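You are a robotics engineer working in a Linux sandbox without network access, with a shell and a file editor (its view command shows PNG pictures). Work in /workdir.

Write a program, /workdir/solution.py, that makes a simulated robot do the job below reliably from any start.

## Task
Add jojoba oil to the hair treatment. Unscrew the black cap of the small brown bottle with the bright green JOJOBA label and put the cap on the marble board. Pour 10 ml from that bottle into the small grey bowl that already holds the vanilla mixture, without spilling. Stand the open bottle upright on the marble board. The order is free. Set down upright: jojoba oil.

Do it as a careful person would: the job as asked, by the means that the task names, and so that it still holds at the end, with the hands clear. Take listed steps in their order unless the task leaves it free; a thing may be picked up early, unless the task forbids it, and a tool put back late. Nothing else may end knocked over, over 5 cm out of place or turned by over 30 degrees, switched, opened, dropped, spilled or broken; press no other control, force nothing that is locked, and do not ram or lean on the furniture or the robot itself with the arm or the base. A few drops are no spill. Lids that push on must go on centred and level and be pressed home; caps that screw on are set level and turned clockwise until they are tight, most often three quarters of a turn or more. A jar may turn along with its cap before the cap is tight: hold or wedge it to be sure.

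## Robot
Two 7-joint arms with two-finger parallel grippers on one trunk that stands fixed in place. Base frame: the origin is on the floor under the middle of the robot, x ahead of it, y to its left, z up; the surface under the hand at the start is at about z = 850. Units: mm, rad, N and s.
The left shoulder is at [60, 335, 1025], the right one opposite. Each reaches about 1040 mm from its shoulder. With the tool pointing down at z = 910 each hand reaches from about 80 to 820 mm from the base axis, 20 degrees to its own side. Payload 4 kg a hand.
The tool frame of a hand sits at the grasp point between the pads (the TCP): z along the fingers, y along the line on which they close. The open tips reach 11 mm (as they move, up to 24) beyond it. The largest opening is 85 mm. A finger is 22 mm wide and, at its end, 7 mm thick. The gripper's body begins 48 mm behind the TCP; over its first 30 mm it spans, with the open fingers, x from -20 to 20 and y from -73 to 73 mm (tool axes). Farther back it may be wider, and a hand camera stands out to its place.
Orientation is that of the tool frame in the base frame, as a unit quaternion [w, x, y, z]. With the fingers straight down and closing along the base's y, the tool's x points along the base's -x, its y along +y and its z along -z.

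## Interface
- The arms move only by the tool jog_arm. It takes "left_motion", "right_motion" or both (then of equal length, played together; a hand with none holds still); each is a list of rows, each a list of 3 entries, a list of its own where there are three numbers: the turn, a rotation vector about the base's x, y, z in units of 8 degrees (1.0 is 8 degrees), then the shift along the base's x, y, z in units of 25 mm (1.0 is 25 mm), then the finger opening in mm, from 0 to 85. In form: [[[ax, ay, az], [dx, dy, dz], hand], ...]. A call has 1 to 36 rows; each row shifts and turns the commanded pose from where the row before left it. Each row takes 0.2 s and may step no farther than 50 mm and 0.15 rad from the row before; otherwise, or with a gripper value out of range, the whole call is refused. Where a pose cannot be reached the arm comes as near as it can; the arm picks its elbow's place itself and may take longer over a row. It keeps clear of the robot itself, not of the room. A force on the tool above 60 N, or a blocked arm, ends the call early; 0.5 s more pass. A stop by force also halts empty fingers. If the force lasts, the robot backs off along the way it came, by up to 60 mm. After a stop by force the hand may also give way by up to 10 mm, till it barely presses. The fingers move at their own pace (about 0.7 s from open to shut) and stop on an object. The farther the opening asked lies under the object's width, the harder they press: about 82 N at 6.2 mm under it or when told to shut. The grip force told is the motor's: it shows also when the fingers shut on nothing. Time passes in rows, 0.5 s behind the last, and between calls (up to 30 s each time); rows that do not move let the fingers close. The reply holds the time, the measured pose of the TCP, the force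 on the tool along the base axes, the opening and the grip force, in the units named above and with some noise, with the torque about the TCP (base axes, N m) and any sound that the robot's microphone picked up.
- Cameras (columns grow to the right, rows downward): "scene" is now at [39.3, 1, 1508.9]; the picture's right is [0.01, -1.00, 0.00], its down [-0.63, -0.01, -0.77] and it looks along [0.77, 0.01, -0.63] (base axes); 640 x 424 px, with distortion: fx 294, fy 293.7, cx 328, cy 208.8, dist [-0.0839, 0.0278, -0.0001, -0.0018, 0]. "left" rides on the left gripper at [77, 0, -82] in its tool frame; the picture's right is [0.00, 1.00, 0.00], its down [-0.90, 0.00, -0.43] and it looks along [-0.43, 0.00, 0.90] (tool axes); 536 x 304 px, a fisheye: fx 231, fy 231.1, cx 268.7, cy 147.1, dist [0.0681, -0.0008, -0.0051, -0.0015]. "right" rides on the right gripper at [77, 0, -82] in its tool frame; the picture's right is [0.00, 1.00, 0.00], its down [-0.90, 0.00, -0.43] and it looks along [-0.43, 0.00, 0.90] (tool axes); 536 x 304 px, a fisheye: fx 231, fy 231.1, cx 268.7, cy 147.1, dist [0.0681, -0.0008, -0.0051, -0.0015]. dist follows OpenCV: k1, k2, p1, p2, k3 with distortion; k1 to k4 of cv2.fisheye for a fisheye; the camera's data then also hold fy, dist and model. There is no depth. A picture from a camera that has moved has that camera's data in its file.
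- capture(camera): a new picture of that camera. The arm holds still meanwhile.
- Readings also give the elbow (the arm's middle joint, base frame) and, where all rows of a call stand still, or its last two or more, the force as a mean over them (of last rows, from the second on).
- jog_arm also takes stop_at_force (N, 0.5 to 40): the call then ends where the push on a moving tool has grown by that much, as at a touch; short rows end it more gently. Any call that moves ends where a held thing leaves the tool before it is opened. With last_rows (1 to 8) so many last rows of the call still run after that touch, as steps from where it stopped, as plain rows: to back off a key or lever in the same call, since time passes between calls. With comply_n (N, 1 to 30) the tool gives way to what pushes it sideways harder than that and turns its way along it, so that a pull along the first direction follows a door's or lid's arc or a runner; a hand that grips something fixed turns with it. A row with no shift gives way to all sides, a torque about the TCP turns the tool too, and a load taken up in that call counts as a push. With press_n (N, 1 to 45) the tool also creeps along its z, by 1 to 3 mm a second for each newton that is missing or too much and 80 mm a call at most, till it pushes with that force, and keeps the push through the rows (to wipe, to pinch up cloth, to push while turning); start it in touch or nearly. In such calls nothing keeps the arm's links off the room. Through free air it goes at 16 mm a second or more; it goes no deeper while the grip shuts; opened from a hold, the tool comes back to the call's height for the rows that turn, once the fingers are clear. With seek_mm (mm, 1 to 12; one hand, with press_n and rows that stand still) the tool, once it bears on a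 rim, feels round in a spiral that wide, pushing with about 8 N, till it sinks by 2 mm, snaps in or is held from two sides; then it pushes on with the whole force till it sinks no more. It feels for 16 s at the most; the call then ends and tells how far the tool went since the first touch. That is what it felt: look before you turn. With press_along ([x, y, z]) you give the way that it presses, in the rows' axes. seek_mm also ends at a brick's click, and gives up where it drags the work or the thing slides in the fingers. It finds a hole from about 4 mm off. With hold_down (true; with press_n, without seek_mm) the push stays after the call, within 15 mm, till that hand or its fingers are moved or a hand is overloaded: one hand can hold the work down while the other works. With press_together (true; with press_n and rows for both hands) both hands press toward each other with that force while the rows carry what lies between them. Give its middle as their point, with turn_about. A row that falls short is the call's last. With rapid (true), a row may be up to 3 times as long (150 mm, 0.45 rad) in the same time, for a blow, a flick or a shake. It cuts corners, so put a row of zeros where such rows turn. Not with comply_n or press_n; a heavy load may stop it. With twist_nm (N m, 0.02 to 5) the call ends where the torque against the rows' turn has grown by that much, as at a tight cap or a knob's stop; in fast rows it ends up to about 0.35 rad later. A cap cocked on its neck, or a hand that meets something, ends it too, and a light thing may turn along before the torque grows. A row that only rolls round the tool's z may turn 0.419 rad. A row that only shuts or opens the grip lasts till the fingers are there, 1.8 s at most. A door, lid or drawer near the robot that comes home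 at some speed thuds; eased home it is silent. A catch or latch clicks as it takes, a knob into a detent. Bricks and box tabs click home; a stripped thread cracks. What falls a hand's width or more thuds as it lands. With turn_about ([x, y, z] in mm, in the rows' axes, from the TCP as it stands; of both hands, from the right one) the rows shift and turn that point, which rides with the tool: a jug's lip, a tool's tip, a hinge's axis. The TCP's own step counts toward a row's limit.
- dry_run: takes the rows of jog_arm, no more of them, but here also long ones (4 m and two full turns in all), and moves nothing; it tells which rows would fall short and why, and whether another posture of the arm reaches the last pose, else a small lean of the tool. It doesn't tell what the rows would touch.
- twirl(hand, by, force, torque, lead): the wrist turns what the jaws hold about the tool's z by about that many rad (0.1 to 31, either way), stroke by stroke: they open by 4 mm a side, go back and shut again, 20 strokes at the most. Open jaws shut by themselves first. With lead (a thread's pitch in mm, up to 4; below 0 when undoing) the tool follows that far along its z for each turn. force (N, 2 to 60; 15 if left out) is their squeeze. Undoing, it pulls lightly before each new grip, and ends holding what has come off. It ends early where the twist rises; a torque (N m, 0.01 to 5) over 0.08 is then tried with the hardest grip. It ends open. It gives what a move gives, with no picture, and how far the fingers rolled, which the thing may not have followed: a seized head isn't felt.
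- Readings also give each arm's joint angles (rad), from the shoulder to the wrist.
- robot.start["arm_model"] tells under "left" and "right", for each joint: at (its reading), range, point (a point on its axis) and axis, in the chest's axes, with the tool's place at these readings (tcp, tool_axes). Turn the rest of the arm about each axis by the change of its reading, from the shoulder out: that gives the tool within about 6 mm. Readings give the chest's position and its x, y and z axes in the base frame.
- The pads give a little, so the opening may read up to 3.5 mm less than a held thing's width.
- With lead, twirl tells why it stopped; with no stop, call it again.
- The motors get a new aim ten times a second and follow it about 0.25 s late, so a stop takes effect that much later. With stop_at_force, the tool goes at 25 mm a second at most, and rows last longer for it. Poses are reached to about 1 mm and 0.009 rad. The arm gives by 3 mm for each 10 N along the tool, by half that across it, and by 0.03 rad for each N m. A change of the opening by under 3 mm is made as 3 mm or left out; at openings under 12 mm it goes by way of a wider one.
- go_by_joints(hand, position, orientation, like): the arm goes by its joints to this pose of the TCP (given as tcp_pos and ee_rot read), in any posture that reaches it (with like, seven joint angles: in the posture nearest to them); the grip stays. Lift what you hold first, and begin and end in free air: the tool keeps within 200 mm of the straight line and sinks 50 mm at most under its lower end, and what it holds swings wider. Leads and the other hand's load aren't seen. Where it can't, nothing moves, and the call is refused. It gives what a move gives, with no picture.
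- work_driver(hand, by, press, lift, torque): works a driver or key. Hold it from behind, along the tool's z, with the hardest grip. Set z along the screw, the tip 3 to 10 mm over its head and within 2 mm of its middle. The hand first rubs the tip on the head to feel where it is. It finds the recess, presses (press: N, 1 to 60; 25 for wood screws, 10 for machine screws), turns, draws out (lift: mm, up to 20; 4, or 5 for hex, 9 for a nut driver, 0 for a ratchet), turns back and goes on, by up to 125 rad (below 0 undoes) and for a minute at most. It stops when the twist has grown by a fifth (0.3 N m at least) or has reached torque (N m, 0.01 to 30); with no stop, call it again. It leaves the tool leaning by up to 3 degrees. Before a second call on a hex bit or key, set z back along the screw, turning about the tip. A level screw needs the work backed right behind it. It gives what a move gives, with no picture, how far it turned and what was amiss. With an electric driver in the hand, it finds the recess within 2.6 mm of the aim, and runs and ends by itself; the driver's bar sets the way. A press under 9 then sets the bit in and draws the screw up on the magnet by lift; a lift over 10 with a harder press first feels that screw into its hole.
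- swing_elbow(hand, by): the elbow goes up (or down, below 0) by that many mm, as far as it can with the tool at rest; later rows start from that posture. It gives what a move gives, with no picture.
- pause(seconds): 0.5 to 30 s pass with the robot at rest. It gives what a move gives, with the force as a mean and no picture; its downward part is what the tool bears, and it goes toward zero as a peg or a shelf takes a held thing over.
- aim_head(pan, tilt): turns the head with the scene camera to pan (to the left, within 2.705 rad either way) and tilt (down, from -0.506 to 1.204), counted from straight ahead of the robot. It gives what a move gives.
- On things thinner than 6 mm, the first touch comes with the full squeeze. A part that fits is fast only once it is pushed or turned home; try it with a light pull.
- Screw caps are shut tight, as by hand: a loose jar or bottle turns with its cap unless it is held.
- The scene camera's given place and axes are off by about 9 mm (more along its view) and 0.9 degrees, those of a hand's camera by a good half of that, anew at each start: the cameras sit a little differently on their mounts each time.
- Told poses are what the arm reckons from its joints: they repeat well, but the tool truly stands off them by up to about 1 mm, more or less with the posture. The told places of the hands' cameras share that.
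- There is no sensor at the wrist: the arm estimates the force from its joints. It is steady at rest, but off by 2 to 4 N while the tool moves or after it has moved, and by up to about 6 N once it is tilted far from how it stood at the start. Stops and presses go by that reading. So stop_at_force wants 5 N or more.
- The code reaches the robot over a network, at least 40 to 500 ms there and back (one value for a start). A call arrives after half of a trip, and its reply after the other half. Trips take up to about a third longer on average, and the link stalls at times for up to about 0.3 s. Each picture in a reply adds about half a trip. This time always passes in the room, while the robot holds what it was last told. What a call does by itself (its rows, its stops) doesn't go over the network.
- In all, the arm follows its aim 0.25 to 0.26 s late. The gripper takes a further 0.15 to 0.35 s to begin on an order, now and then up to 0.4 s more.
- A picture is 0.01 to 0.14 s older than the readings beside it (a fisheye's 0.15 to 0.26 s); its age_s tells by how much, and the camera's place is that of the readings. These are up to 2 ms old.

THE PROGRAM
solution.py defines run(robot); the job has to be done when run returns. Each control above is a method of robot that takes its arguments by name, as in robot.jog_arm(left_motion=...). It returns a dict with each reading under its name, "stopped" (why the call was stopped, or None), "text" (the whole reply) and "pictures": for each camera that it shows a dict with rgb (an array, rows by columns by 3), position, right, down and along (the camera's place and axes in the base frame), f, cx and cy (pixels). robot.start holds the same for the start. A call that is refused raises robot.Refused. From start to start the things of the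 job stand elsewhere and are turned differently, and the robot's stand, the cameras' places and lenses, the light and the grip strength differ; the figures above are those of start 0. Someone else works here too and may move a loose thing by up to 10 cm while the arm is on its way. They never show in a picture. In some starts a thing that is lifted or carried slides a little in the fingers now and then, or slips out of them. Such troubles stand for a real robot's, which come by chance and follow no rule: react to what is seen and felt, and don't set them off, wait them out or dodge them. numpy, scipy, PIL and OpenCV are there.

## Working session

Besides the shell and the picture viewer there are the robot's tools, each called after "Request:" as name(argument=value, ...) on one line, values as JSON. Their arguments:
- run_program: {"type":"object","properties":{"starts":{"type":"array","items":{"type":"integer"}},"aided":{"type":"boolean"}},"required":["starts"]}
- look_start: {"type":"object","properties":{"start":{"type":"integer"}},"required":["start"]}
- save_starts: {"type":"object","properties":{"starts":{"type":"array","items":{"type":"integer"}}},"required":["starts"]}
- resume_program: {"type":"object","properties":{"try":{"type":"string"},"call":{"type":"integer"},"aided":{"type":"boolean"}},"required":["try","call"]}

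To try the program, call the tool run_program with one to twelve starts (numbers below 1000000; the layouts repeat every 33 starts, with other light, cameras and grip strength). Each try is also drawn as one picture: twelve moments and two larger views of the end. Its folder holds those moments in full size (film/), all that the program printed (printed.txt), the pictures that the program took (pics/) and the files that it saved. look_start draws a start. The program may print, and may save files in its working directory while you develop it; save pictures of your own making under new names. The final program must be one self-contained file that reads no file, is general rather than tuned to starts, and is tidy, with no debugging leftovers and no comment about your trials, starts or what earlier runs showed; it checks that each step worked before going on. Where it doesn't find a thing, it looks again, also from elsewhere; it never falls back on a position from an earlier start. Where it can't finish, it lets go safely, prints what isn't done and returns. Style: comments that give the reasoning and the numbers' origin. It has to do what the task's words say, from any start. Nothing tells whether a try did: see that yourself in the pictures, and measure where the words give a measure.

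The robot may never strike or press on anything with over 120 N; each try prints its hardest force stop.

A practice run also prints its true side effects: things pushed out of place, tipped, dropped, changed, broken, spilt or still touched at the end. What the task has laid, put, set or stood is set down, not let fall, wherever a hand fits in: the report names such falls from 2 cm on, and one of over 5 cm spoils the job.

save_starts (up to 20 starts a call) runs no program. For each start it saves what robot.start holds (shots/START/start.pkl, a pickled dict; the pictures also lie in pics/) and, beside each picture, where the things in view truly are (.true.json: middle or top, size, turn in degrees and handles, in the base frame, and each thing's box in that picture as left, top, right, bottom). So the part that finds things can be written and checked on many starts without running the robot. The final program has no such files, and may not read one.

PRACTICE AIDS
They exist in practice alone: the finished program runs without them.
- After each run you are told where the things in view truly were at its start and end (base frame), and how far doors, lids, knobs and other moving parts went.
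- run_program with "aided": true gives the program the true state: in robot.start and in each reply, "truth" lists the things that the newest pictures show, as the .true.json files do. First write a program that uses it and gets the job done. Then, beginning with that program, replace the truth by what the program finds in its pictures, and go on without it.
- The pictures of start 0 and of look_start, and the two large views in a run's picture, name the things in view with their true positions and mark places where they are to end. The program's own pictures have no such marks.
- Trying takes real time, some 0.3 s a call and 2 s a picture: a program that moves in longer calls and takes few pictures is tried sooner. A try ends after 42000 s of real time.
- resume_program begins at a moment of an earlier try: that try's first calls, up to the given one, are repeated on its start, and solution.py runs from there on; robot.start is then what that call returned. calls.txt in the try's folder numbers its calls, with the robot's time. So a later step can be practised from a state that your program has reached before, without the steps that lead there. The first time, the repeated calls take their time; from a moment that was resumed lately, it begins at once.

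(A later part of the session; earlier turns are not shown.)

Request:
run_program(starts=[120,121,122,123,124,125,126,127,128,129,130,131])

```text
start 120: the program ran to its end; ended at 244 s after 96 calls; force stops 0; side effects: none; picture: runs/034_start120/film.png
truly, at the start (base frame, mm): jojoba oil bottle middle [500.0, 30.0, 891.0], turned -90.0 degrees; marble board middle [709.0, -222.0, 859.0], turned 89.0 degrees; small mixing bowl middle [763.0, -219.0, 886.0], turned 89.0 degrees; bottle cap middle [500.0, 30.0, 928.0], turned -90.0 degrees; bottle cap middle [675.0, 290.0, 940.0], turned -72.0 degrees; left table drawer middle [509.0, 200.0, 751.0], slid to 0.0 (shut 0.0, open 320.0)
truly, at the end (base frame, mm): jojoba oil bottle middle [681.0, -266.0, 909.0], turned -95.0 degrees; marble board middle [709.0, -222.0, 859.0], turned 89.0 degrees; small mixing bowl middle [763.0, -219.0, 886.0], turned 89.0 degrees; bottle cap middle [675.0, 290.0, 940.0], turned -72.0 degrees; bottle cap middle [695.0, 465.0, 925.0], turned -65.0 degrees; vanilla extract bottle middle [675.0, 290.0, 897.0], turned -72.0 degrees; bottle cap middle [730.0, 380.0, 925.0], turned -78.0 degrees; bottle cap middle [637.0, -230.0, 875.0], turned -51.0 degrees; peppermint oil bottle middle [695.0, 465.0, 889.0], turned -65.0 degrees; hair oil bottle middle [640.0, 565.0, 889.0], turned -70.0 degrees; rosemary oil bottle middle [730.0, 380.0, 889.0], turned -78.0 degrees; teaspoon measure middle [658.0, -585.0, 852.0], turned -8.0 degrees; right table drawer middle [508.0, -500.0, 751.0], slid to 0.0 (shut 0.0, open 320.0); half-teaspoon measure middle [654.0, -637.0, 852.0], turned -2.0 degrees; left table drawer middle [509.0, 200.0, 751.0],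 slid to 0.0 (shut 0.0, open 320.0)
truly, parts that move: left table drawer slides from 0 (shut) to 320 (open) mm: 0 at the start, 0 to 0 on the way, 0 at the end; left bulb wall of the serum bottle slides from 0 (shut) to 4 (open) mm: -0 at the start, -0 to -0 on the way, -0 at the end; right bulb wall of the serum bottle slides from 0 (shut) to 4 (open) mm: -0 at the start, -0 to -0 on the way, -0 at the end; right bulb wall of the blue bottle slides from 0 (shut) to 4 (open) mm: -0 at the start, -0 to -0 on the way, -0 at the end; left bulb wall of the blue bottle slides from 0 (shut) to 4 (open) mm: -0 at the start, -0 to -0 on the way, -0 at the end; right table drawer slides from 0 (shut) to 320 (open) mm: 0 at the start, 0 to 0 on the way, 0 at the end
The puddle shows 9.0 ml of oil.
All is done.

start 121: the program ran to its end; ended at 259 s after 99 calls; force stops 0; side effects: none; picture: runs/034_start121/film.png
truly, at the start (base frame, mm): jojoba oil bottle middle [500.0, 130.0, 891.0], turned -90.0 degrees; marble board middle [730.0, 33.0, 859.0], turned 79.0 degrees; small mixing bowl middle [783.0, 26.0, 886.0], turned 79.0 degrees; bottle cap middle [500.0, 130.0, 928.0], turned -90.0 degrees
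truly, at the end (base frame, mm): jojoba oil bottle middle [701.0, -37.0, 909.0], turned -83.0 degrees; marble board middle [730.0, 33.0, 859.0], turned 79.0 degrees; small mixing bowl middle [783.0, 26.0, 886.0], turned 79.0 degrees; bottle cap middle [675.0, 390.0, 940.0], turned -72.0 degrees; vanilla extract bottle middle [675.0, 390.0, 897.0], turned -72.0 degrees; teaspoon measure middle [658.0, -485.0, 852.0], turned -8.0 degrees; half-teaspoon measure middle [654.0, -537.0, 852.0], turned -2.0 degrees; bottle cap middle [730.0, 480.0, 925.0], turned -78.0 degrees; bottle cap middle [695.0, 565.0, 925.0], turned -65.0 degrees; left table drawer middle [509.0, 300.0, 751.0], slid to 0.0 (shut 0.0, open 320.0); rosemary oil bottle middle [730.0, 480.0, 889.0], turned -78.0 degrees; left bulb wall of the serum bottle middle [641.0, 662.0, 948.0], slid to -0.0 (shut 0.0, open 4.0); peppermint oil bottle middle [695.0, 565.0, 889.0], turned -65.0 degrees; dropper middle [640.0, 665.0, 898.0], turned -70.0 degrees
truly, parts that move: left table drawer slides from 0 (shut) to 320 (open) mm: 0 at the start, 0 to 0 on the way, 0 at the end; left bulb wall of the serum bottle slides from 0 (shut) to 4 (open) mm: -0 at the start, -0 to -0 on the way, -0 at the end; right bulb wall of the blue bottle slides from 0 (shut) to 4 (open) mm: -0 at the start, -0 to -0 on the way, -0 at the end; right bulb wall of the serum bottle slides from 0 (shut) to 4 (open) mm: -0 at the start, -0 to -0 on the way, -0 at the end; left bulb wall of the blue bottle slides from 0 (shut) to 4 (open) mm: -0 at the start, -0 to -0 on the way, -0 at the end
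The puddle shows 10.2 ml of oil.
All is done.

start 122: the program ran to its end; ended at 254 s after 98 calls; force stops 0; side effects: none; picture: runs/034_start122/film.png
truly, at the start (base frame, mm): jojoba oil bottle middle [550.0, 80.0, 891.0], turned -90.0 degrees; marble board middle [746.0, -85.0, 859.0], turned -90.0 degrees; small mixing bowl middle [693.0, -89.0, 886.0], turned -90.0 degrees; bottle cap middle [550.0, 80.0, 928.0], turned -90.0 degrees; funnel middle [653.0, -191.0, 963.0], turned -100.0 degrees; bottle cap middle [725.0, 340.0, 940.0], turned -72.0 degrees; left table drawer middle [559.0, 250.0, 751.0], slid to 0.0 (shut 0.0, open 320.0); vanilla extract bottle middle [725.0, 340.0, 897.0], turned -72.0 degrees; cobalt dropper bottle middle [654.0, -186.0, 907.0], turned -90.0 degrees
truly, at the end (base frame, mm): jojoba oil bottle middle [849.0, -41.0, 909.0], turned -126.0 degrees; marble board middle [746.0, -85.0, 859.0], turned -90.0 degrees; small mixing bowl middle [693.0, -89.0, 886.0], turned -90.0 degrees; funnel middle [653.0, -191.0, 963.0], turned -100.0 degrees; bottle cap middle [725.0, 340.0, 940.0], turned -72.0 degrees; vanilla extract bottle middle [725.0, 340.0, 897.0], turned -72.0 degrees; cobalt dropper bottle middle [654.0, -186.0, 907.0], turned -90.0 degrees; left bulb wall of the blue bottle middle [695.0, -259.0, 884.0], slid to -0.0 (shut 0.0, open 4.0); right bulb wall of the blue bottle middle [694.0, -254.0, 884.0], slid to -0.0 (shut 0.0, open 4.0); bottle cap middle [745.0, 515.0, 925.0], turned -65.0 degrees; teaspoon measure middle [708.0, -535.0, 852.0], turned -8.0 degrees; bottle cap middle [780.0, 430.0, 925.0], turned -78.0 degrees; right table drawer middle [558.0, -450.0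, 751.0], slid to 0.0 (shut 0.0, open 320.0); left table drawer middle [559.0, 250.0, 751.0], slid to 0.0 (shut 0.0, open 320.0); dropper middle [743.0, -249.0, 876.0], turned -81.0 degrees; half-teaspoon measure middle [704.0, -587.0, 852.0], turned -2.0 degrees
truly, parts that move: left table drawer slides from 0 (shut) to 320 (open) mm: 0 at the start, 0 to 0 on the way, 0 at the end; left bulb wall of the serum bottle slides from 0 (shut) to 4 (open) mm: -0 at the start, -0 to -0 on the way, -0 at the end; right bulb wall of the serum bottle slides from 0 (shut) to 4 (open) mm: -0 at the start, -0 to -0 on the way, -0 at the end; right bulb wall of the blue bottle slides from 0 (shut) to 4 (open) mm: -0 at the start, -0 to -0 on the way, -0 at the end; left bulb wall of the blue bottle slides from 0 (shut) to 4 (open) mm: -0 at the start, -0 to -0 on the way, -0 at the end; right table drawer slides from 0 (shut) to 320 (open) mm: 0 at the start, 0 to 0 on the way, 0 at the end
The puddle shows 10.2 ml of oil.
All is done.

start 123: the program ran to its end; ended at 249 s after 98 calls; force stops 0; side effects: none; picture: runs/034_start123/film.png
truly, at the start (base frame, mm): jojoba oil bottle middle [550.0, 30.0, 891.0], turned -90.0 degrees; marble board middle [729.0, -245.0, 859.0], turned 6.0 degrees; small mixing bowl middle [739.0, -297.0, 886.0], turned 6.0 degrees; bottle cap middle [550.0, 30.0, 928.0], turned -90.0 degrees
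truly, at the end (base frame, mm): jojoba oil bottle middle [662.0, -227.0, 909.0], turned -88.0 degrees; marble board middle [729.0, -245.0, 859.0], turned 6.0 degrees; small mixing bowl middle [739.0, -297.0, 886.0], turned 6.0 degrees; bottle cap middle [725.0, 290.0, 940.0], turned -72.0 degrees; bottle cap middle [745.0, 465.0, 925.0], turned -65.0 degrees; vanilla extract bottle middle [725.0, 290.0, 897.0], turned -72.0 degrees; bottle cap middle [780.0, 380.0, 925.0], turned -78.0 degrees; hair oil bottle middle [690.0, 565.0, 889.0], turned -70.0 degrees; peppermint oil bottle middle [745.0, 465.0, 889.0], turned -65.0 degrees; right table drawer middle [558.0, -500.0, 751.0], slid to 0.0 (shut 0.0, open 320.0); teaspoon measure middle [708.0, -585.0, 852.0], turned -8.0 degrees; rosemary oil bottle middle [780.0, 380.0, 889.0], turned -78.0 degrees; bottle cap middle [696.0, -164.0, 875.0], turned -41.0 degrees; left table drawer middle [558.0, 200.0, 751.0], slid to 0.0 (shut 0.0, open 320.0)
truly, parts that move: left bulb wall of the serum bottle slides from 0 (shut) to 4 (open) mm: -0 at the start, -0 to -0 on the way, -0 at the end; left table drawer slides from 0 (shut) to 320 (open) mm: 0 at the start, 0 to 0 on the way, 0 at the end; right bulb wall of the serum bottle slides from 0 (shut) to 4 (open) mm: -0 at the start, -0 to -0 on the way, -0 at the end; right bulb wall of the blue bottle slides from 0 (shut) to 4 (open) mm: -0 at the start, -0 to -0 on the way, -0 at the end; right table drawer slides from 0 (shut) to 320 (open) mm: 0 at the start, 0 to 0 on the way, 0 at the end
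The puddle shows 8.8 ml of oil.
All is done.

start 124: the program ran to its end; ended at 232 s after 98 calls; force stops 0; side effects: none; picture: runs/034_start124/film.png
truly, at the start (base frame, mm): jojoba oil bottle middle [500.0, 130.0, 891.0], turned -90.0 degrees; marble board middle [740.0, -144.0, 859.0], turned -18.0 degrees; small mixing bowl middle [728.0, -196.0, 886.0], turned -18.0 degrees; bottle cap middle [500.0, 130.0, 928.0], turned -90.0 degrees
truly, at the end (base frame, mm): jojoba oil bottle middle [758.0, -71.0, 909.0], turned -117.0 degrees; marble board middle [740.0, -144.0, 859.0], turned -18.0 degrees; small mixing bowl middle [728.0, -196.0, 886.0], turned -18.0 degrees; bottle cap middle [675.0, 390.0, 940.0], turned -72.0 degrees; vanilla extract bottle middle [675.0, 390.0, 897.0], turned -72.0 degrees; teaspoon measure middle [658.0, -485.0, 852.0], turned -8.0 degrees; half-teaspoon measure middle [654.0, -537.0, 852.0], turned -2.0 degrees; bottle cap middle [730.0, 480.0, 925.0], turned -78.0 degrees; right table drawer middle [508.0, -400.0, 751.0], slid to 0.0 (shut 0.0, open 320.0); left table drawer middle [509.0, 300.0, 751.0], slid to 0.0 (shut 0.0, open 320.0); rosemary oil bottle middle [730.0, 480.0, 889.0], turned -78.0 degrees; peppermint oil bottle middle [695.0, 565.0, 889.0], turned -65.0 degrees; funnel middle [812.0, -265.0, 963.0], turned -28.0 degrees
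truly, parts that move: left table drawer slides from 0 (shut) to 320 (open) mm: 0 at the start, 0 to 0 on the way, 0 at the end; left bulb wall of the serum bottle slides from 0 (shut) to 4 (open) mm: -0 at the start, -0 to -0 on the way, -0 at the end; right bulb wall of the serum bottle slides from 0 (shut) to 4 (open) mm: -0 at the start, -0 to -0 on the way, -0 at the end; right bulb wall of the blue bottle slides from 0 (shut) to 4 (open) mm: -0 at the start, -0 to -0 on the way, -0 at the end; right table drawer slides from 0 (shut) to 320 (open) mm: 0 at the start, 0 to 0 on the way, 0 at the end; left bulb wall of the blue bottle slides from 0 (shut) to 4 (open) mm: -0 at the start, -0 to -0 on the way, -0 at the end
The puddle shows 9.4 ml of oil.
All is done.

start 125: the program ran to its end; ended at 258 s after 96 calls; force stops 0; side effects: none; picture: runs/034_start125/film.png
truly, at the start (base frame, mm): jojoba oil bottle middle [550.0, 130.0, 891.0], turned -90.0 degrees; marble board middle [767.0, 87.0, 859.0], turned 89.0 degrees; small mixing bowl middle [821.0, 90.0, 886.0], turned 89.0 degrees; bottle cap middle [550.0, 130.0, 928.0], turned -90.0 degrees
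truly, at the end (base frame, mm): jojoba oil bottle middle [739.0, 53.0, 909.0], turned -76.0 degrees; marble board middle [767.0, 87.0, 859.0], turned 89.0 degrees; small mixing bowl middle [821.0, 90.0, 886.0], turned 89.0 degrees; bottle cap middle [725.0, 390.0, 940.0], turned -72.0 degrees; vanilla extract bottle middle [725.0, 390.0, 897.0], turned -72.0 degrees; teaspoon measure middle [708.0, -485.0, 852.0], turned -8.0 degrees; right table drawer middle [558.0, -400.0, 751.0], slid to 0.0 (shut 0.0, open 320.0); half-teaspoon measure middle [704.0, -537.0, 852.0], turned -2.0 degrees; left table drawer middle [559.0, 300.0, 751.0], slid to 0.0 (shut 0.0, open 320.0); bottle cap middle [780.0, 480.0, 925.0], turned -78.0 degrees; bottle cap middle [745.0, 565.0, 925.0], turned -65.0 degrees; left bulb wall of the serum bottle middle [691.0, 662.0, 948.0], slid to -0.0 (shut 0.0, open 4.0)
truly, parts that move: left table drawer slides from 0 (shut) to 320 (open) mm: 0 at the start, 0 to 0 on the way, 0 at the end; left bulb wall of the serum bottle slides from 0 (shut) to 4 (open) mm: -0 at the start, -0 to -0 on the way, -0 at the end; right bulb wall of the blue bottle slides from 0 (shut) to 4 (open) mm: -0 at the start, -0 to -0 on the way, -0 at the end; left bulb wall of the blue bottle slides from 0 (shut) to 4 (open) mm: -0 at the start, -0 to -0 on the way, -0 at the end; right table drawer slides from 0 (shut) to 320 (open) mm: 0 at the start, 0 to 0 on the way, 0 at the end
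The puddle shows 8.6 ml of oil.
All is done.

start 126: the program ran to its end; ended at 272 s after 119 calls; force stops 0; side effects: none; picture: runs/034_start126/film.png
truly, at the start (base frame, mm): jojoba oil bottle middle [600.0, 80.0, 891.0], turned -90.0 degrees; marble board middle [827.0, 51.0, 859.0], turned -98.0 degrees; small mixing bowl middle [774.0, 54.0, 886.0], turned -98.0 degrees; bottle cap middle [600.0, 80.0, 928.0], turned -90.0 degrees; funnel middle [721.0, -42.0, 963.0], turned -108.0 degrees; bottle cap middle [775.0, 340.0, 940.0], turned -72.0 degrees
truly, at the end (base frame, mm): jojoba oil bottle middle [876.0, 138.0, 909.0], turned -104.0 degrees; marble board middle [827.0, 51.0, 859.0], turned -98.0 degrees; small mixing bowl middle [774.0, 54.0, 886.0], turned -98.0 degrees; bottle cap middle [775.0, 340.0, 940.0], turned -72.0 degrees; vanilla extract bottle middle [775.0, 340.0, 897.0], turned -72.0 degrees; right table drawer middle [608.0, -450.0, 751.0], slid to 0.0 (shut 0.0, open 320.0); left bulb wall of the serum bottle middle [741.0, 613.0, 948.0], slid to -0.0 (shut 0.0, open 4.0)
truly, parts that move: left bulb wall of the serum bottle slides from 0 (shut) to 4 (open) mm: -0 at the start, -0 to -0 on the way, -0 at the end; left table drawer slides from 0 (shut) to 320 (open) mm: 0 at the start, 0 to 0 on the way, 0 at the end; right bulb wall of the blue bottle slides from 0 (shut) to 4 (open) mm: -0 at the start, -0 to -0 on the way, -0 at the end; right bulb wall of the serum bottle slides from 0 (shut) to 4 (open) mm: -0 at the start, -0 to -0 on the way, -0 at the end; left bulb wall of the blue bottle slides from 0 (shut) to 4 (open) mm: -0 at the start, -0 to -0 on the way, -0 at the end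; right table drawer slides from 0 (shut) to 320 (open) mm: 0 at the start, 0 to 0 on the way, 0 at the end
lift_bottle: the bottle has slid down in the fingers
The puddle shows 10.4 ml of oil.
All is done.

start 127: the program ran to its end; ended at 249 s after 98 calls; force stops 0; side effects: none; picture: runs/034_start127/film.png
truly, at the start (base frame, mm): jojoba oil bottle middle [550.0, 80.0, 891.0], turned -90.0 degrees; marble board middle [656.0, -197.0, 859.0], turned 95.0 degrees; small mixing bowl middle [709.0, -188.0, 886.0], turned 95.0 degrees; bottle cap middle [550.0, 80.0, 928.0], turned -90.0 degrees; tablespoon measure middle [646.0, -93.0, 871.0], turned -149.0 degrees; funnel middle [739.0, -83.0, 963.0], turned 85.0 degrees; dropper middle [644.0, -34.0, 876.0], turned 104.0 degrees; cobalt dropper bottle middle [739.0, -89.0, 907.0], turned 95.0 degrees
truly, at the end (base frame, mm): jojoba oil bottle middle [605.0, -246.0, 909.0], turned -98.0 degrees; marble board middle [656.0, -197.0, 859.0], turned 95.0 degrees; small mixing bowl middle [709.0, -188.0, 886.0], turned 95.0 degrees; bottle cap middle [725.0, 340.0, 940.0], turned -72.0 degrees; bottle cap middle [583.0, -199.0, 875.0], turned -47.0 degrees; vanilla extract bottle middle [725.0, 340.0, 897.0], turned -72.0 degrees; bottle cap middle [745.0, 515.0, 925.0], turned -65.0 degrees; teaspoon measure middle [708.0, -535.0, 852.0], turned -8.0 degrees; bottle cap middle [780.0, 430.0, 925.0], turned -78.0 degrees; right table drawer middle [558.0, -450.0, 751.0], slid to 0.0 (shut 0.0, open 320.0); left table drawer middle [559.0, 250.0, 751.0], slid to 0.0 (shut 0.0, open 320.0); half-teaspoon measure middle [704.0, -587.0, 852.0], turned -2.0 degrees; peppermint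 oil bottle middle [745.0, 515.0, 889.0], turned -65.0 degrees; rosemary oil bottle middle [780.0, 430.0, 889.0], turned -78.0 degrees
truly, parts that move: left bulb wall of the serum bottle slides from 0 (shut) to 4 (open) mm: -0 at the start, -0 to -0 on the way, -0 at the end; left table drawer slides from 0 (shut) to 320 (open) mm: 0 at the start, 0 to 0 on the way, 0 at the end; right bulb wall of the blue bottle slides from 0 (shut) to 4 (open) mm: -0 at the start, -0 to -0 on the way, -0 at the end; left bulb wall of the blue bottle slides from 0 (shut) to 4 (open) mm: -0 at the start, -0 to -0 on the way, -0 at the end; right bulb wall of the serum bottle slides from 0 (shut) to 4 (open) mm: -0 at the start, -0 to -0 on the way, -0 at the end; right table drawer slides from 0 (shut) to 320 (open) mm: 0 at the start, 0 to 0 on the way, 0 at the end
The puddle shows 9.6 ml of oil.
All is done.

start 128: the program ran to its end; ended at 274 s after 122 calls; force stops 0; side effects: none; picture: runs/034_start128/film.png
truly, at the start (base frame, mm): jojoba oil bottle middle [600.0, 80.0, 891.0], turned -90.0 degrees; marble board middle [818.0, -257.0, 859.0], turned -19.0 degrees; small mixing bowl middle [804.0, -309.0, 886.0], turned -19.0 degrees; bottle cap middle [600.0, 80.0, 928.0], turned -90.0 degrees
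truly, at the end (base frame, mm): jojoba oil bottle middle [868.0, -196.0, 909.0], turned -119.0 degrees; marble board middle [818.0, -257.0, 859.0], turned -19.0 degrees; small mixing bowl middle [804.0, -309.0, 886.0], turned -19.0 degrees; bottle cap middle [775.0, 340.0, 940.0], turned -72.0 degrees; vanilla extract bottle middle [775.0, 340.0, 897.0], turned -72.0 degrees; right table drawer middle [608.0, -450.0, 751.0], slid to 0.0 (shut 0.0, open 320.0); left bulb wall of the serum bottle middle [741.0, 612.0, 948.0], slid to -0.0 (shut 0.0, open 4.0)
truly, parts that move: left bulb wall of the serum bottle slides from 0 (shut) to 4 (open) mm: -0 at the start, -0 to -0 on the way, -0 at the end; left table drawer slides from 0 (shut) to 320 (open) mm: 0 at the start, 0 to 0 on the way, 0 at the end; right bulb wall of the blue bottle slides from 0 (shut) to 4 (open) mm: -0 at the start, -0 to -0 on the way, -0 at the end; right table drawer slides from 0 (shut) to 320 (open) mm: 0 at the start, 0 to 0 on the way, 0 at the end; right bulb wall of the serum bottle slides from 0 (shut) to 4 (open) mm: -0 at the start, -0 to -0 on the way, -0 at the end
The puddle shows 10.6 ml of oil.
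All is done.

start 129: the program ran to its end; ended at 243 s after 100 calls; force stops 0; side effects: none; picture: runs/034_start129/film.png
truly, at the start (base frame, mm): jojoba oil bottle middle [500.0, 80.0, 891.0], turned -90.0 degrees; marble board middle [502.0, -189.0, 859.0], turned 17.0 degrees; small mixing bowl middle [522.0, -239.0, 886.0], turned 17.0 degrees; funnel middle [631.0, -247.0, 963.0], turned 7.0 degrees; bottle cap middle [500.0, 80.0, 928.0], turned -90.0 degrees; cobalt dropper bottle middle [625.0, -247.0, 907.0], turned 17.0 degrees; tablespoon measure middle [602.0, -158.0, 871.0], turned 134.0 degrees; dropper middle [659.0, -144.0, 876.0], turned 26.0 degrees; right bulb wall of the blue bottle middle [679.0, -189.0, 884.0], slid to -0.0 (shut 0.0, open 4.0)
truly, at the end (base frame, mm): jojoba oil bottle middle [436.0, -155.0, 909.0], turned -126.0 degrees; marble board middle [502.0, -189.0, 859.0], turned 17.0 degrees; small mixing bowl middle [522.0, -239.0, 886.0], turned 17.0 degrees; funnel middle [631.0, -247.0, 963.0], turned 7.0 degrees; bottle cap middle [675.0, 340.0, 940.0], turned -72.0 degrees; cobalt dropper bottle middle [625.0, -247.0, 907.0], turned 17.0 degrees; vanilla extract bottle middle [675.0, 340.0, 897.0], turned -72.0 degrees; bottle cap middle [695.0, 515.0, 925.0], turned -65.0 degrees; bottle cap middle [730.0, 430.0, 925.0], turned -78.0 degrees; left bulb wall of the serum bottle middle [641.0, 612.0, 948.0], slid to -0.0 (shut 0.0, open 4.0); right bulb wall of the serum bottle middle [639.0, 617.0, 948.0], slid to -0.0 (shut 0.0, open 4.0); teaspoon measure middle [658.0, -535.0, 852.0], turned -8.0 degrees; bottle cap middle [460.0, -111.0, 875.0], turned -60.0 degrees; tablespoon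 measure middle [602.0, -158.0, 871.0], turned 134.0 degrees; peppermint oil bottle middle [695.0, 515.0, 889.0], turned -65.0 degrees; rosemary oil bottle middle [730.0, 430.0, 889.0], turned -78.0 degrees
truly, parts that move: right bulb wall of the blue bottle slides from 0 (shut) to 4 (open) mm: -0 at the start, -0 to -0 on the way, -0 at the end; left bulb wall of the serum bottle slides from 0 (shut) to 4 (open) mm: -0 at the start, -0 to -0 on the way, -0 at the end; right bulb wall of the serum bottle slides from 0 (shut) to 4 (open) mm: -0 at the start, -0 to -0 on the way, -0 at the end; left table drawer slides from 0 (shut) to 320 (open) mm: 0 at the start, 0 to 0 on the way, 0 at the end; left bulb wall of the blue bottle slides from 0 (shut) to 4 (open) mm: -0 at the start, -0 to -0 on the way, -0 at the end; right table drawer slides from 0 (shut) to 320 (open) mm: 0 at the start, 0 to 0 on the way, 0 at the end
The puddle shows 10.8 ml of oil.
All is done.

start 130: the program ran to its end; ended at 249 s after 98 calls; force stops 0; side effects: none; picture: runs/034_start130/film.png
truly, at the start (base frame, mm): jojoba oil bottle middle [550.0, 30.0, 891.0], turned -90.0 degrees; marble board middle [824.0, 9.0, 859.0], turned -4.0 degrees; small mixing bowl middle [825.0, -44.0, 886.0], turned -4.0 degrees; bottle cap middle [550.0, 30.0, 928.0], turned -90.0 degrees; bottle cap middle [725.0, 290.0, 940.0], turned -72.0 degrees; left table drawer middle [559.0, 200.0, 751.0], slid to 0.0 (shut 0.0, open 320.0); vanilla extract bottle middle [725.0, 290.0, 897.0], turned -72.0 degrees; bottle cap middle [780.0, 380.0, 925.0], turned -78.0 degrees
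truly, at the end (base frame, mm): jojoba oil bottle middle [798.0, 84.0, 909.0], turned -68.0 degrees; marble board middle [824.0, 9.0, 859.0], turned -4.0 degrees; small mixing bowl middle [825.0, -44.0, 886.0], turned -4.0 degrees; bottle cap middle [725.0, 290.0, 940.0], turned -72.0 degrees; left bulb wall of the serum bottle middle [691.0, 562.0, 948.0], slid to -0.0 (shut 0.0, open 4.0); bottle cap middle [745.0, 465.0, 925.0], turned -65.0 degrees; vanilla extract bottle middle [725.0, 290.0, 897.0], turned -72.0 degrees; dropper middle [690.0, 565.0, 898.0], turned -70.0 degrees; bottle cap middle [780.0, 380.0, 925.0], turned -78.0 degrees; hair oil bottle middle [690.0, 565.0, 889.0], turned -70.0 degrees; peppermint oil bottle middle [745.0, 465.0, 889.0], turned -65.0 degrees; right table drawer middle [558.0, -500.0, 751.0], slid to 0.0 (shut 0.0, open 320.0); teaspoon measure middle [708.0, -585.0, 852.0], turned -8.0 degrees; rosemary oil bottle middle [780.0, 380.0, 889.0], turned -78.0 degrees; left table drawer middle [559.0, 200.0, 751.0], slid to 0.0 (shut 0.0, open 320.0)
truly, parts that move: left table drawer slides from 0 (shut) to 320 (open) mm: 0 at the start, 0 to 0 on the way, 0 at the end; left bulb wall of the serum bottle slides from 0 (shut) to 4 (open) mm: -0 at the start, -0 to -0 on the way, -0 at the end; right bulb wall of the serum bottle slides from 0 (shut) to 4 (open) mm: -0 at the start, -0 to -0 on the way, -0 at the end; right bulb wall of the blue bottle slides from 0 (shut) to 4 (open) mm: -0 at the start, -0 to -0 on the way, -0 at the end; right table drawer slides from 0 (shut) to 320 (open) mm: 0 at the start, 0 to 0 on the way, 0 at the end
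The puddle shows 10.4 ml of oil.
All is done.

start 131: the program ran to its end; ended at 260 s after 100 calls; force stops 0; side effects: none; picture: runs/034_start131/film.png
truly, at the start (base frame, mm): jojoba oil bottle middle [500.0, 130.0, 891.0], turned -90.0 degrees; marble board middle [658.0, -163.0, 859.0], turned -96.0 degrees; small mixing bowl middle [605.0, -162.0, 886.0], turned -96.0 degrees; bottle cap middle [500.0, 130.0, 928.0], turned -90.0 degrees; funnel middle [556.0, -260.0, 963.0], turned -106.0 degrees; cobalt dropper bottle middle [558.0, -255.0, 907.0], turned -96.0 degrees; bottle cap middle [675.0, 390.0, 940.0], turned -72.0 degrees; left table drawer middle [509.0, 300.0, 751.0], slid to 0.0 (shut 0.0, open 320.0); vanilla extract bottle middle [675.0, 390.0, 897.0], turned -72.0 degrees; right bulb wall of the blue bottle middle [591.0, -326.0, 884.0], slid to -0.0 (shut 0.0, open 4.0); tablespoon measure middle [650.0, -268.0, 871.0], turned 21.0 degrees
truly, at the end (base frame, mm): jojoba oil bottle middle [760.0, -156.0, 909.0], turned -18.0 degrees; marble board middle [658.0, -163.0, 859.0], turned -96.0 degrees; small mixing bowl middle [605.0, -162.0, 886.0], turned -96.0 degrees; funnel middle [556.0, -260.0, 963.0], turned -106.0 degrees; cobalt dropper bottle middle [558.0, -255.0, 907.0], turned -96.0 degrees; left bulb wall of the blue bottle middle [591.0, -331.0, 884.0], slid to -0.0 (shut 0.0, open 4.0); right bulb wall of the blue bottle middle [591.0, -326.0, 884.0], slid to -0.0 (shut 0.0, open 4.0); bottle cap middle [675.0, 390.0, 940.0], turned -72.0 degrees; dropper middle [640.0, -326.0, 876.0], turned -87.0 degrees; vanilla extract bottle middle [675.0, 390.0, 897.0], turned -72.0 degrees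; tablespoon measure middle [650.0, -268.0, 871.0], turned 21.0 degrees; teaspoon measure middle [658.0, -485.0, 852.0], turned -8.0 degrees; bottle cap middle [730.0, 480.0, 925.0], turned -78.0 degrees; half-teaspoon measure middle [654.0, -537.0, 852.0], turned -2.0 degrees; bottle cap middle [695.0, 565.0, 925.0], turned -65.0 degrees; right table drawer middle [508.0, -400.0, 751.0], slid to 0.0 (shut 0.0, open 320.0)
truly, parts that move: left table drawer slides from 0 (shut) to 320 (open) mm: 0 at the start, 0 to 0 on the way, 0 at the end; right bulb wall of the blue bottle slides from 0 (shut) to 4 (open) mm: -0 at the start, -0 to -0 on the way, -0 at the end; left bulb wall of the serum bottle slides from 0 (shut) to 4 (open) mm: -0 at the start, -0 to -0 on the way, -0 at the end; right bulb wall of the serum bottle slides from 0 (shut) to 4 (open) mm: -0 at the start, -0 to -0 on the way, -0 at the end; right table drawer slides from 0 (shut) to 320 (open) mm: 0 at the start, 0 to 0 on the way, 0 at the end; left bulb wall of the blue bottle slides from 0 (shut) to 4 (open) mm: -0 at the start, -0 to -0 on the way, -0 at the end
The puddle shows 11.2 ml of oil.
All is done.
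```

```bash
cd /workdir && cat > t70.py <<'E'
import glob,cv2,numpy as np
L,R=[],[]
for n in range(120,132):
    for side,out in (('left',L),('right',R)):
        f=sorted(glob.glob(f'runs/034_start{n}/pics/*_{side}.png'))[-1]
        im=cv2.imread(f)[:250,68:468].copy(); cv2.putText(im,f'{n} {f.split("/")[-1][:3]}',(5,18),0,0.6,(0,0,255),2); out.append(im)
for name,ims in (('m',L),('m2',R)):
    cv2.imwrite(f'tmp/{name}.png',np.vstack([np.hstack(ims[i:i+4]) for i in range(0,12,4)]))
E
python t70.py; cmp solution.py old/solution_034.py && echo same; grep -n -i -E "trial|start [0-9]|earlier run|debug|pickle|open\(" solution.py
```

```text
same
196:    def project(trials):
197:        local = points @ Rotation.from_rotvec(-trials[:, 3:]).as_matrix() + trials[:, None, :3]
203:    def across(trial, edges, sharp):
204:        return ((project(trial[None])[0] - edges) * normals).sum(1)[sharp]
206:    def misfit(trial, edges, sharp):
208:        off = across(trial, edges, sharp) / 0.4
209:        return np.r_[np.sign(off) * np.sqrt(np.log1p(off ** 2)), trial / spread]
```

View /workdir/tmp/m.png

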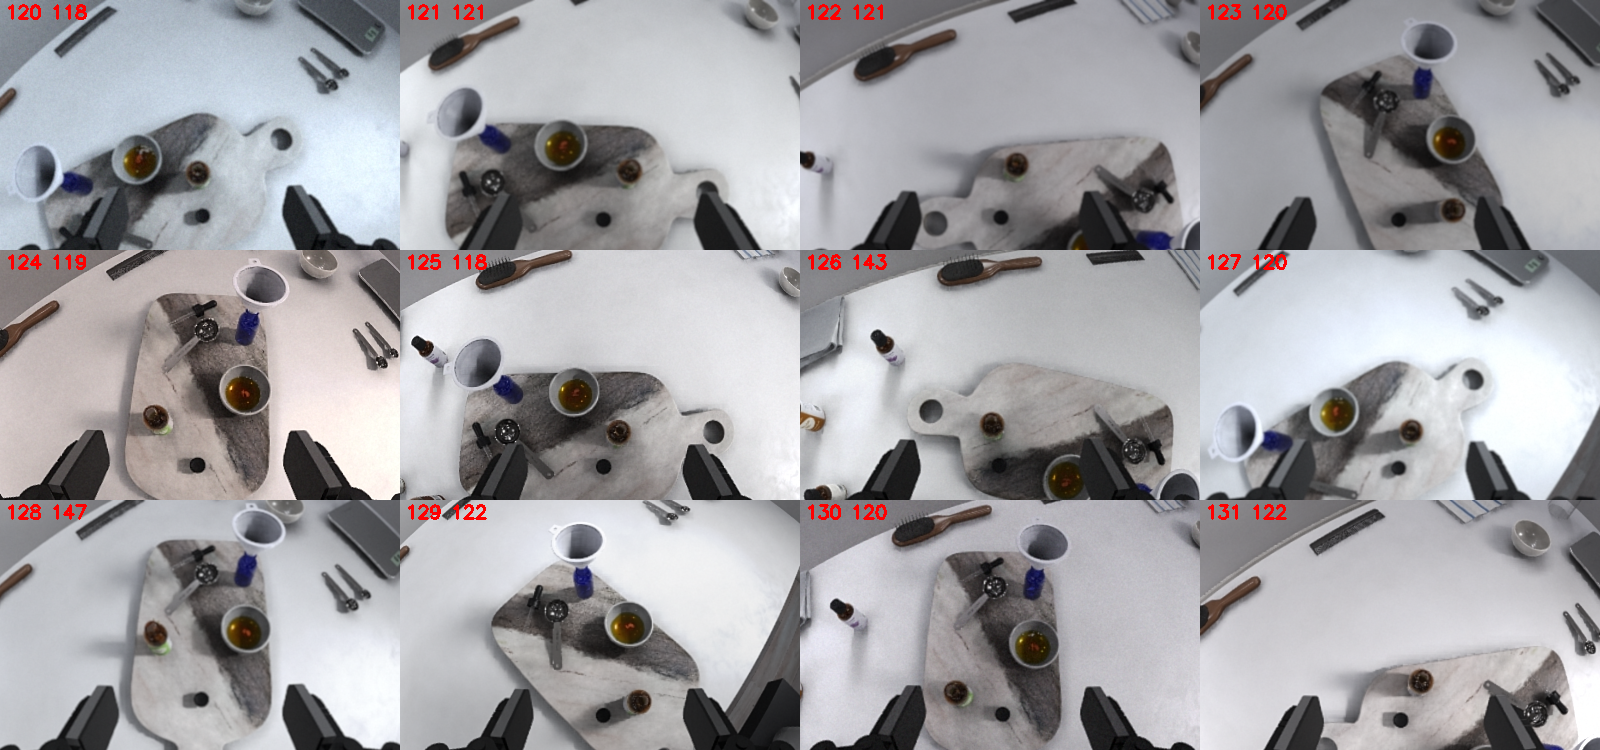

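View /workdir/runs/034_start126/film.png

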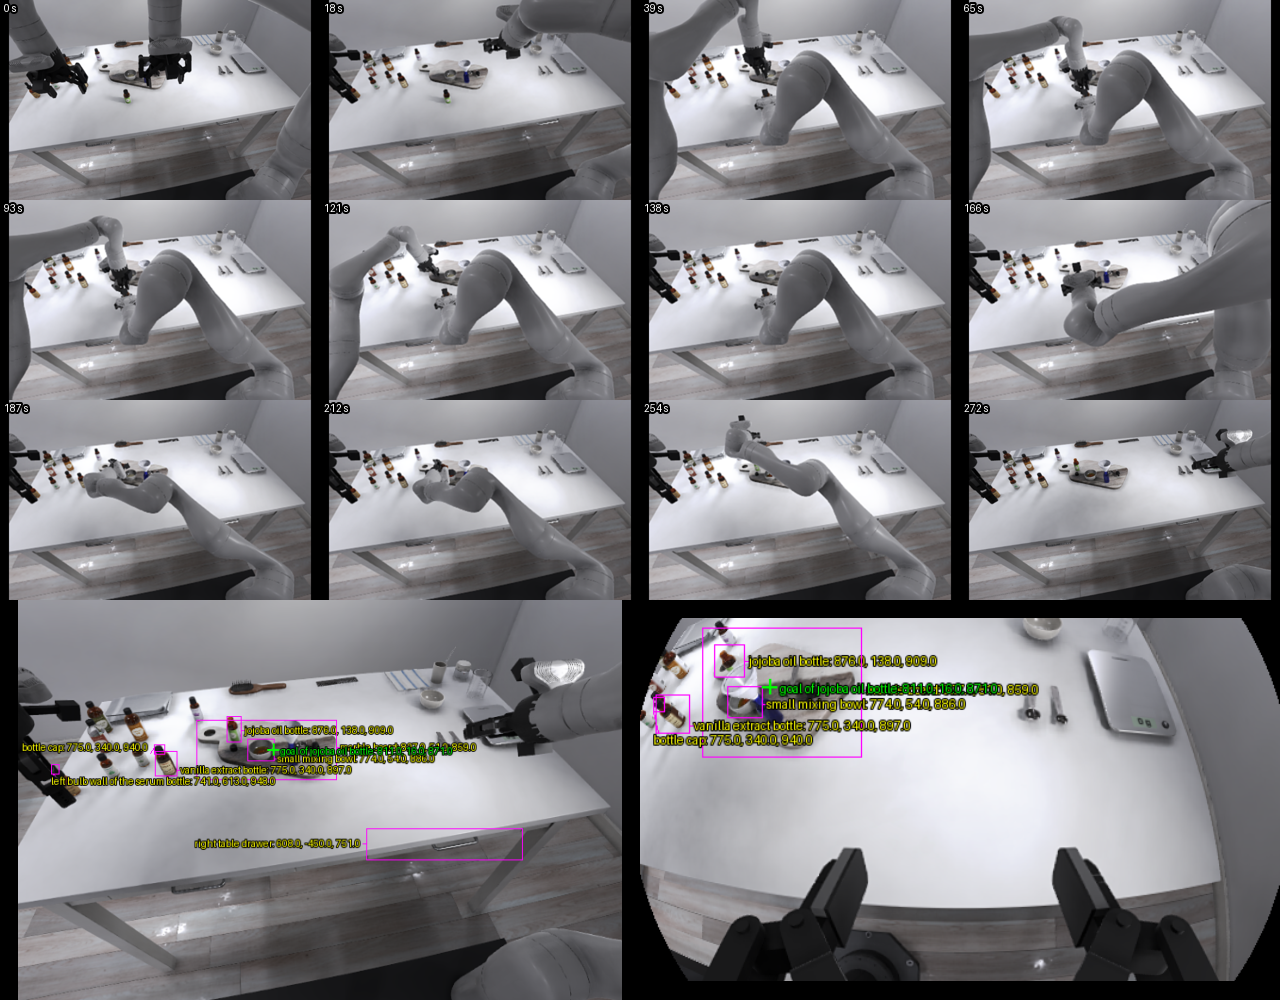

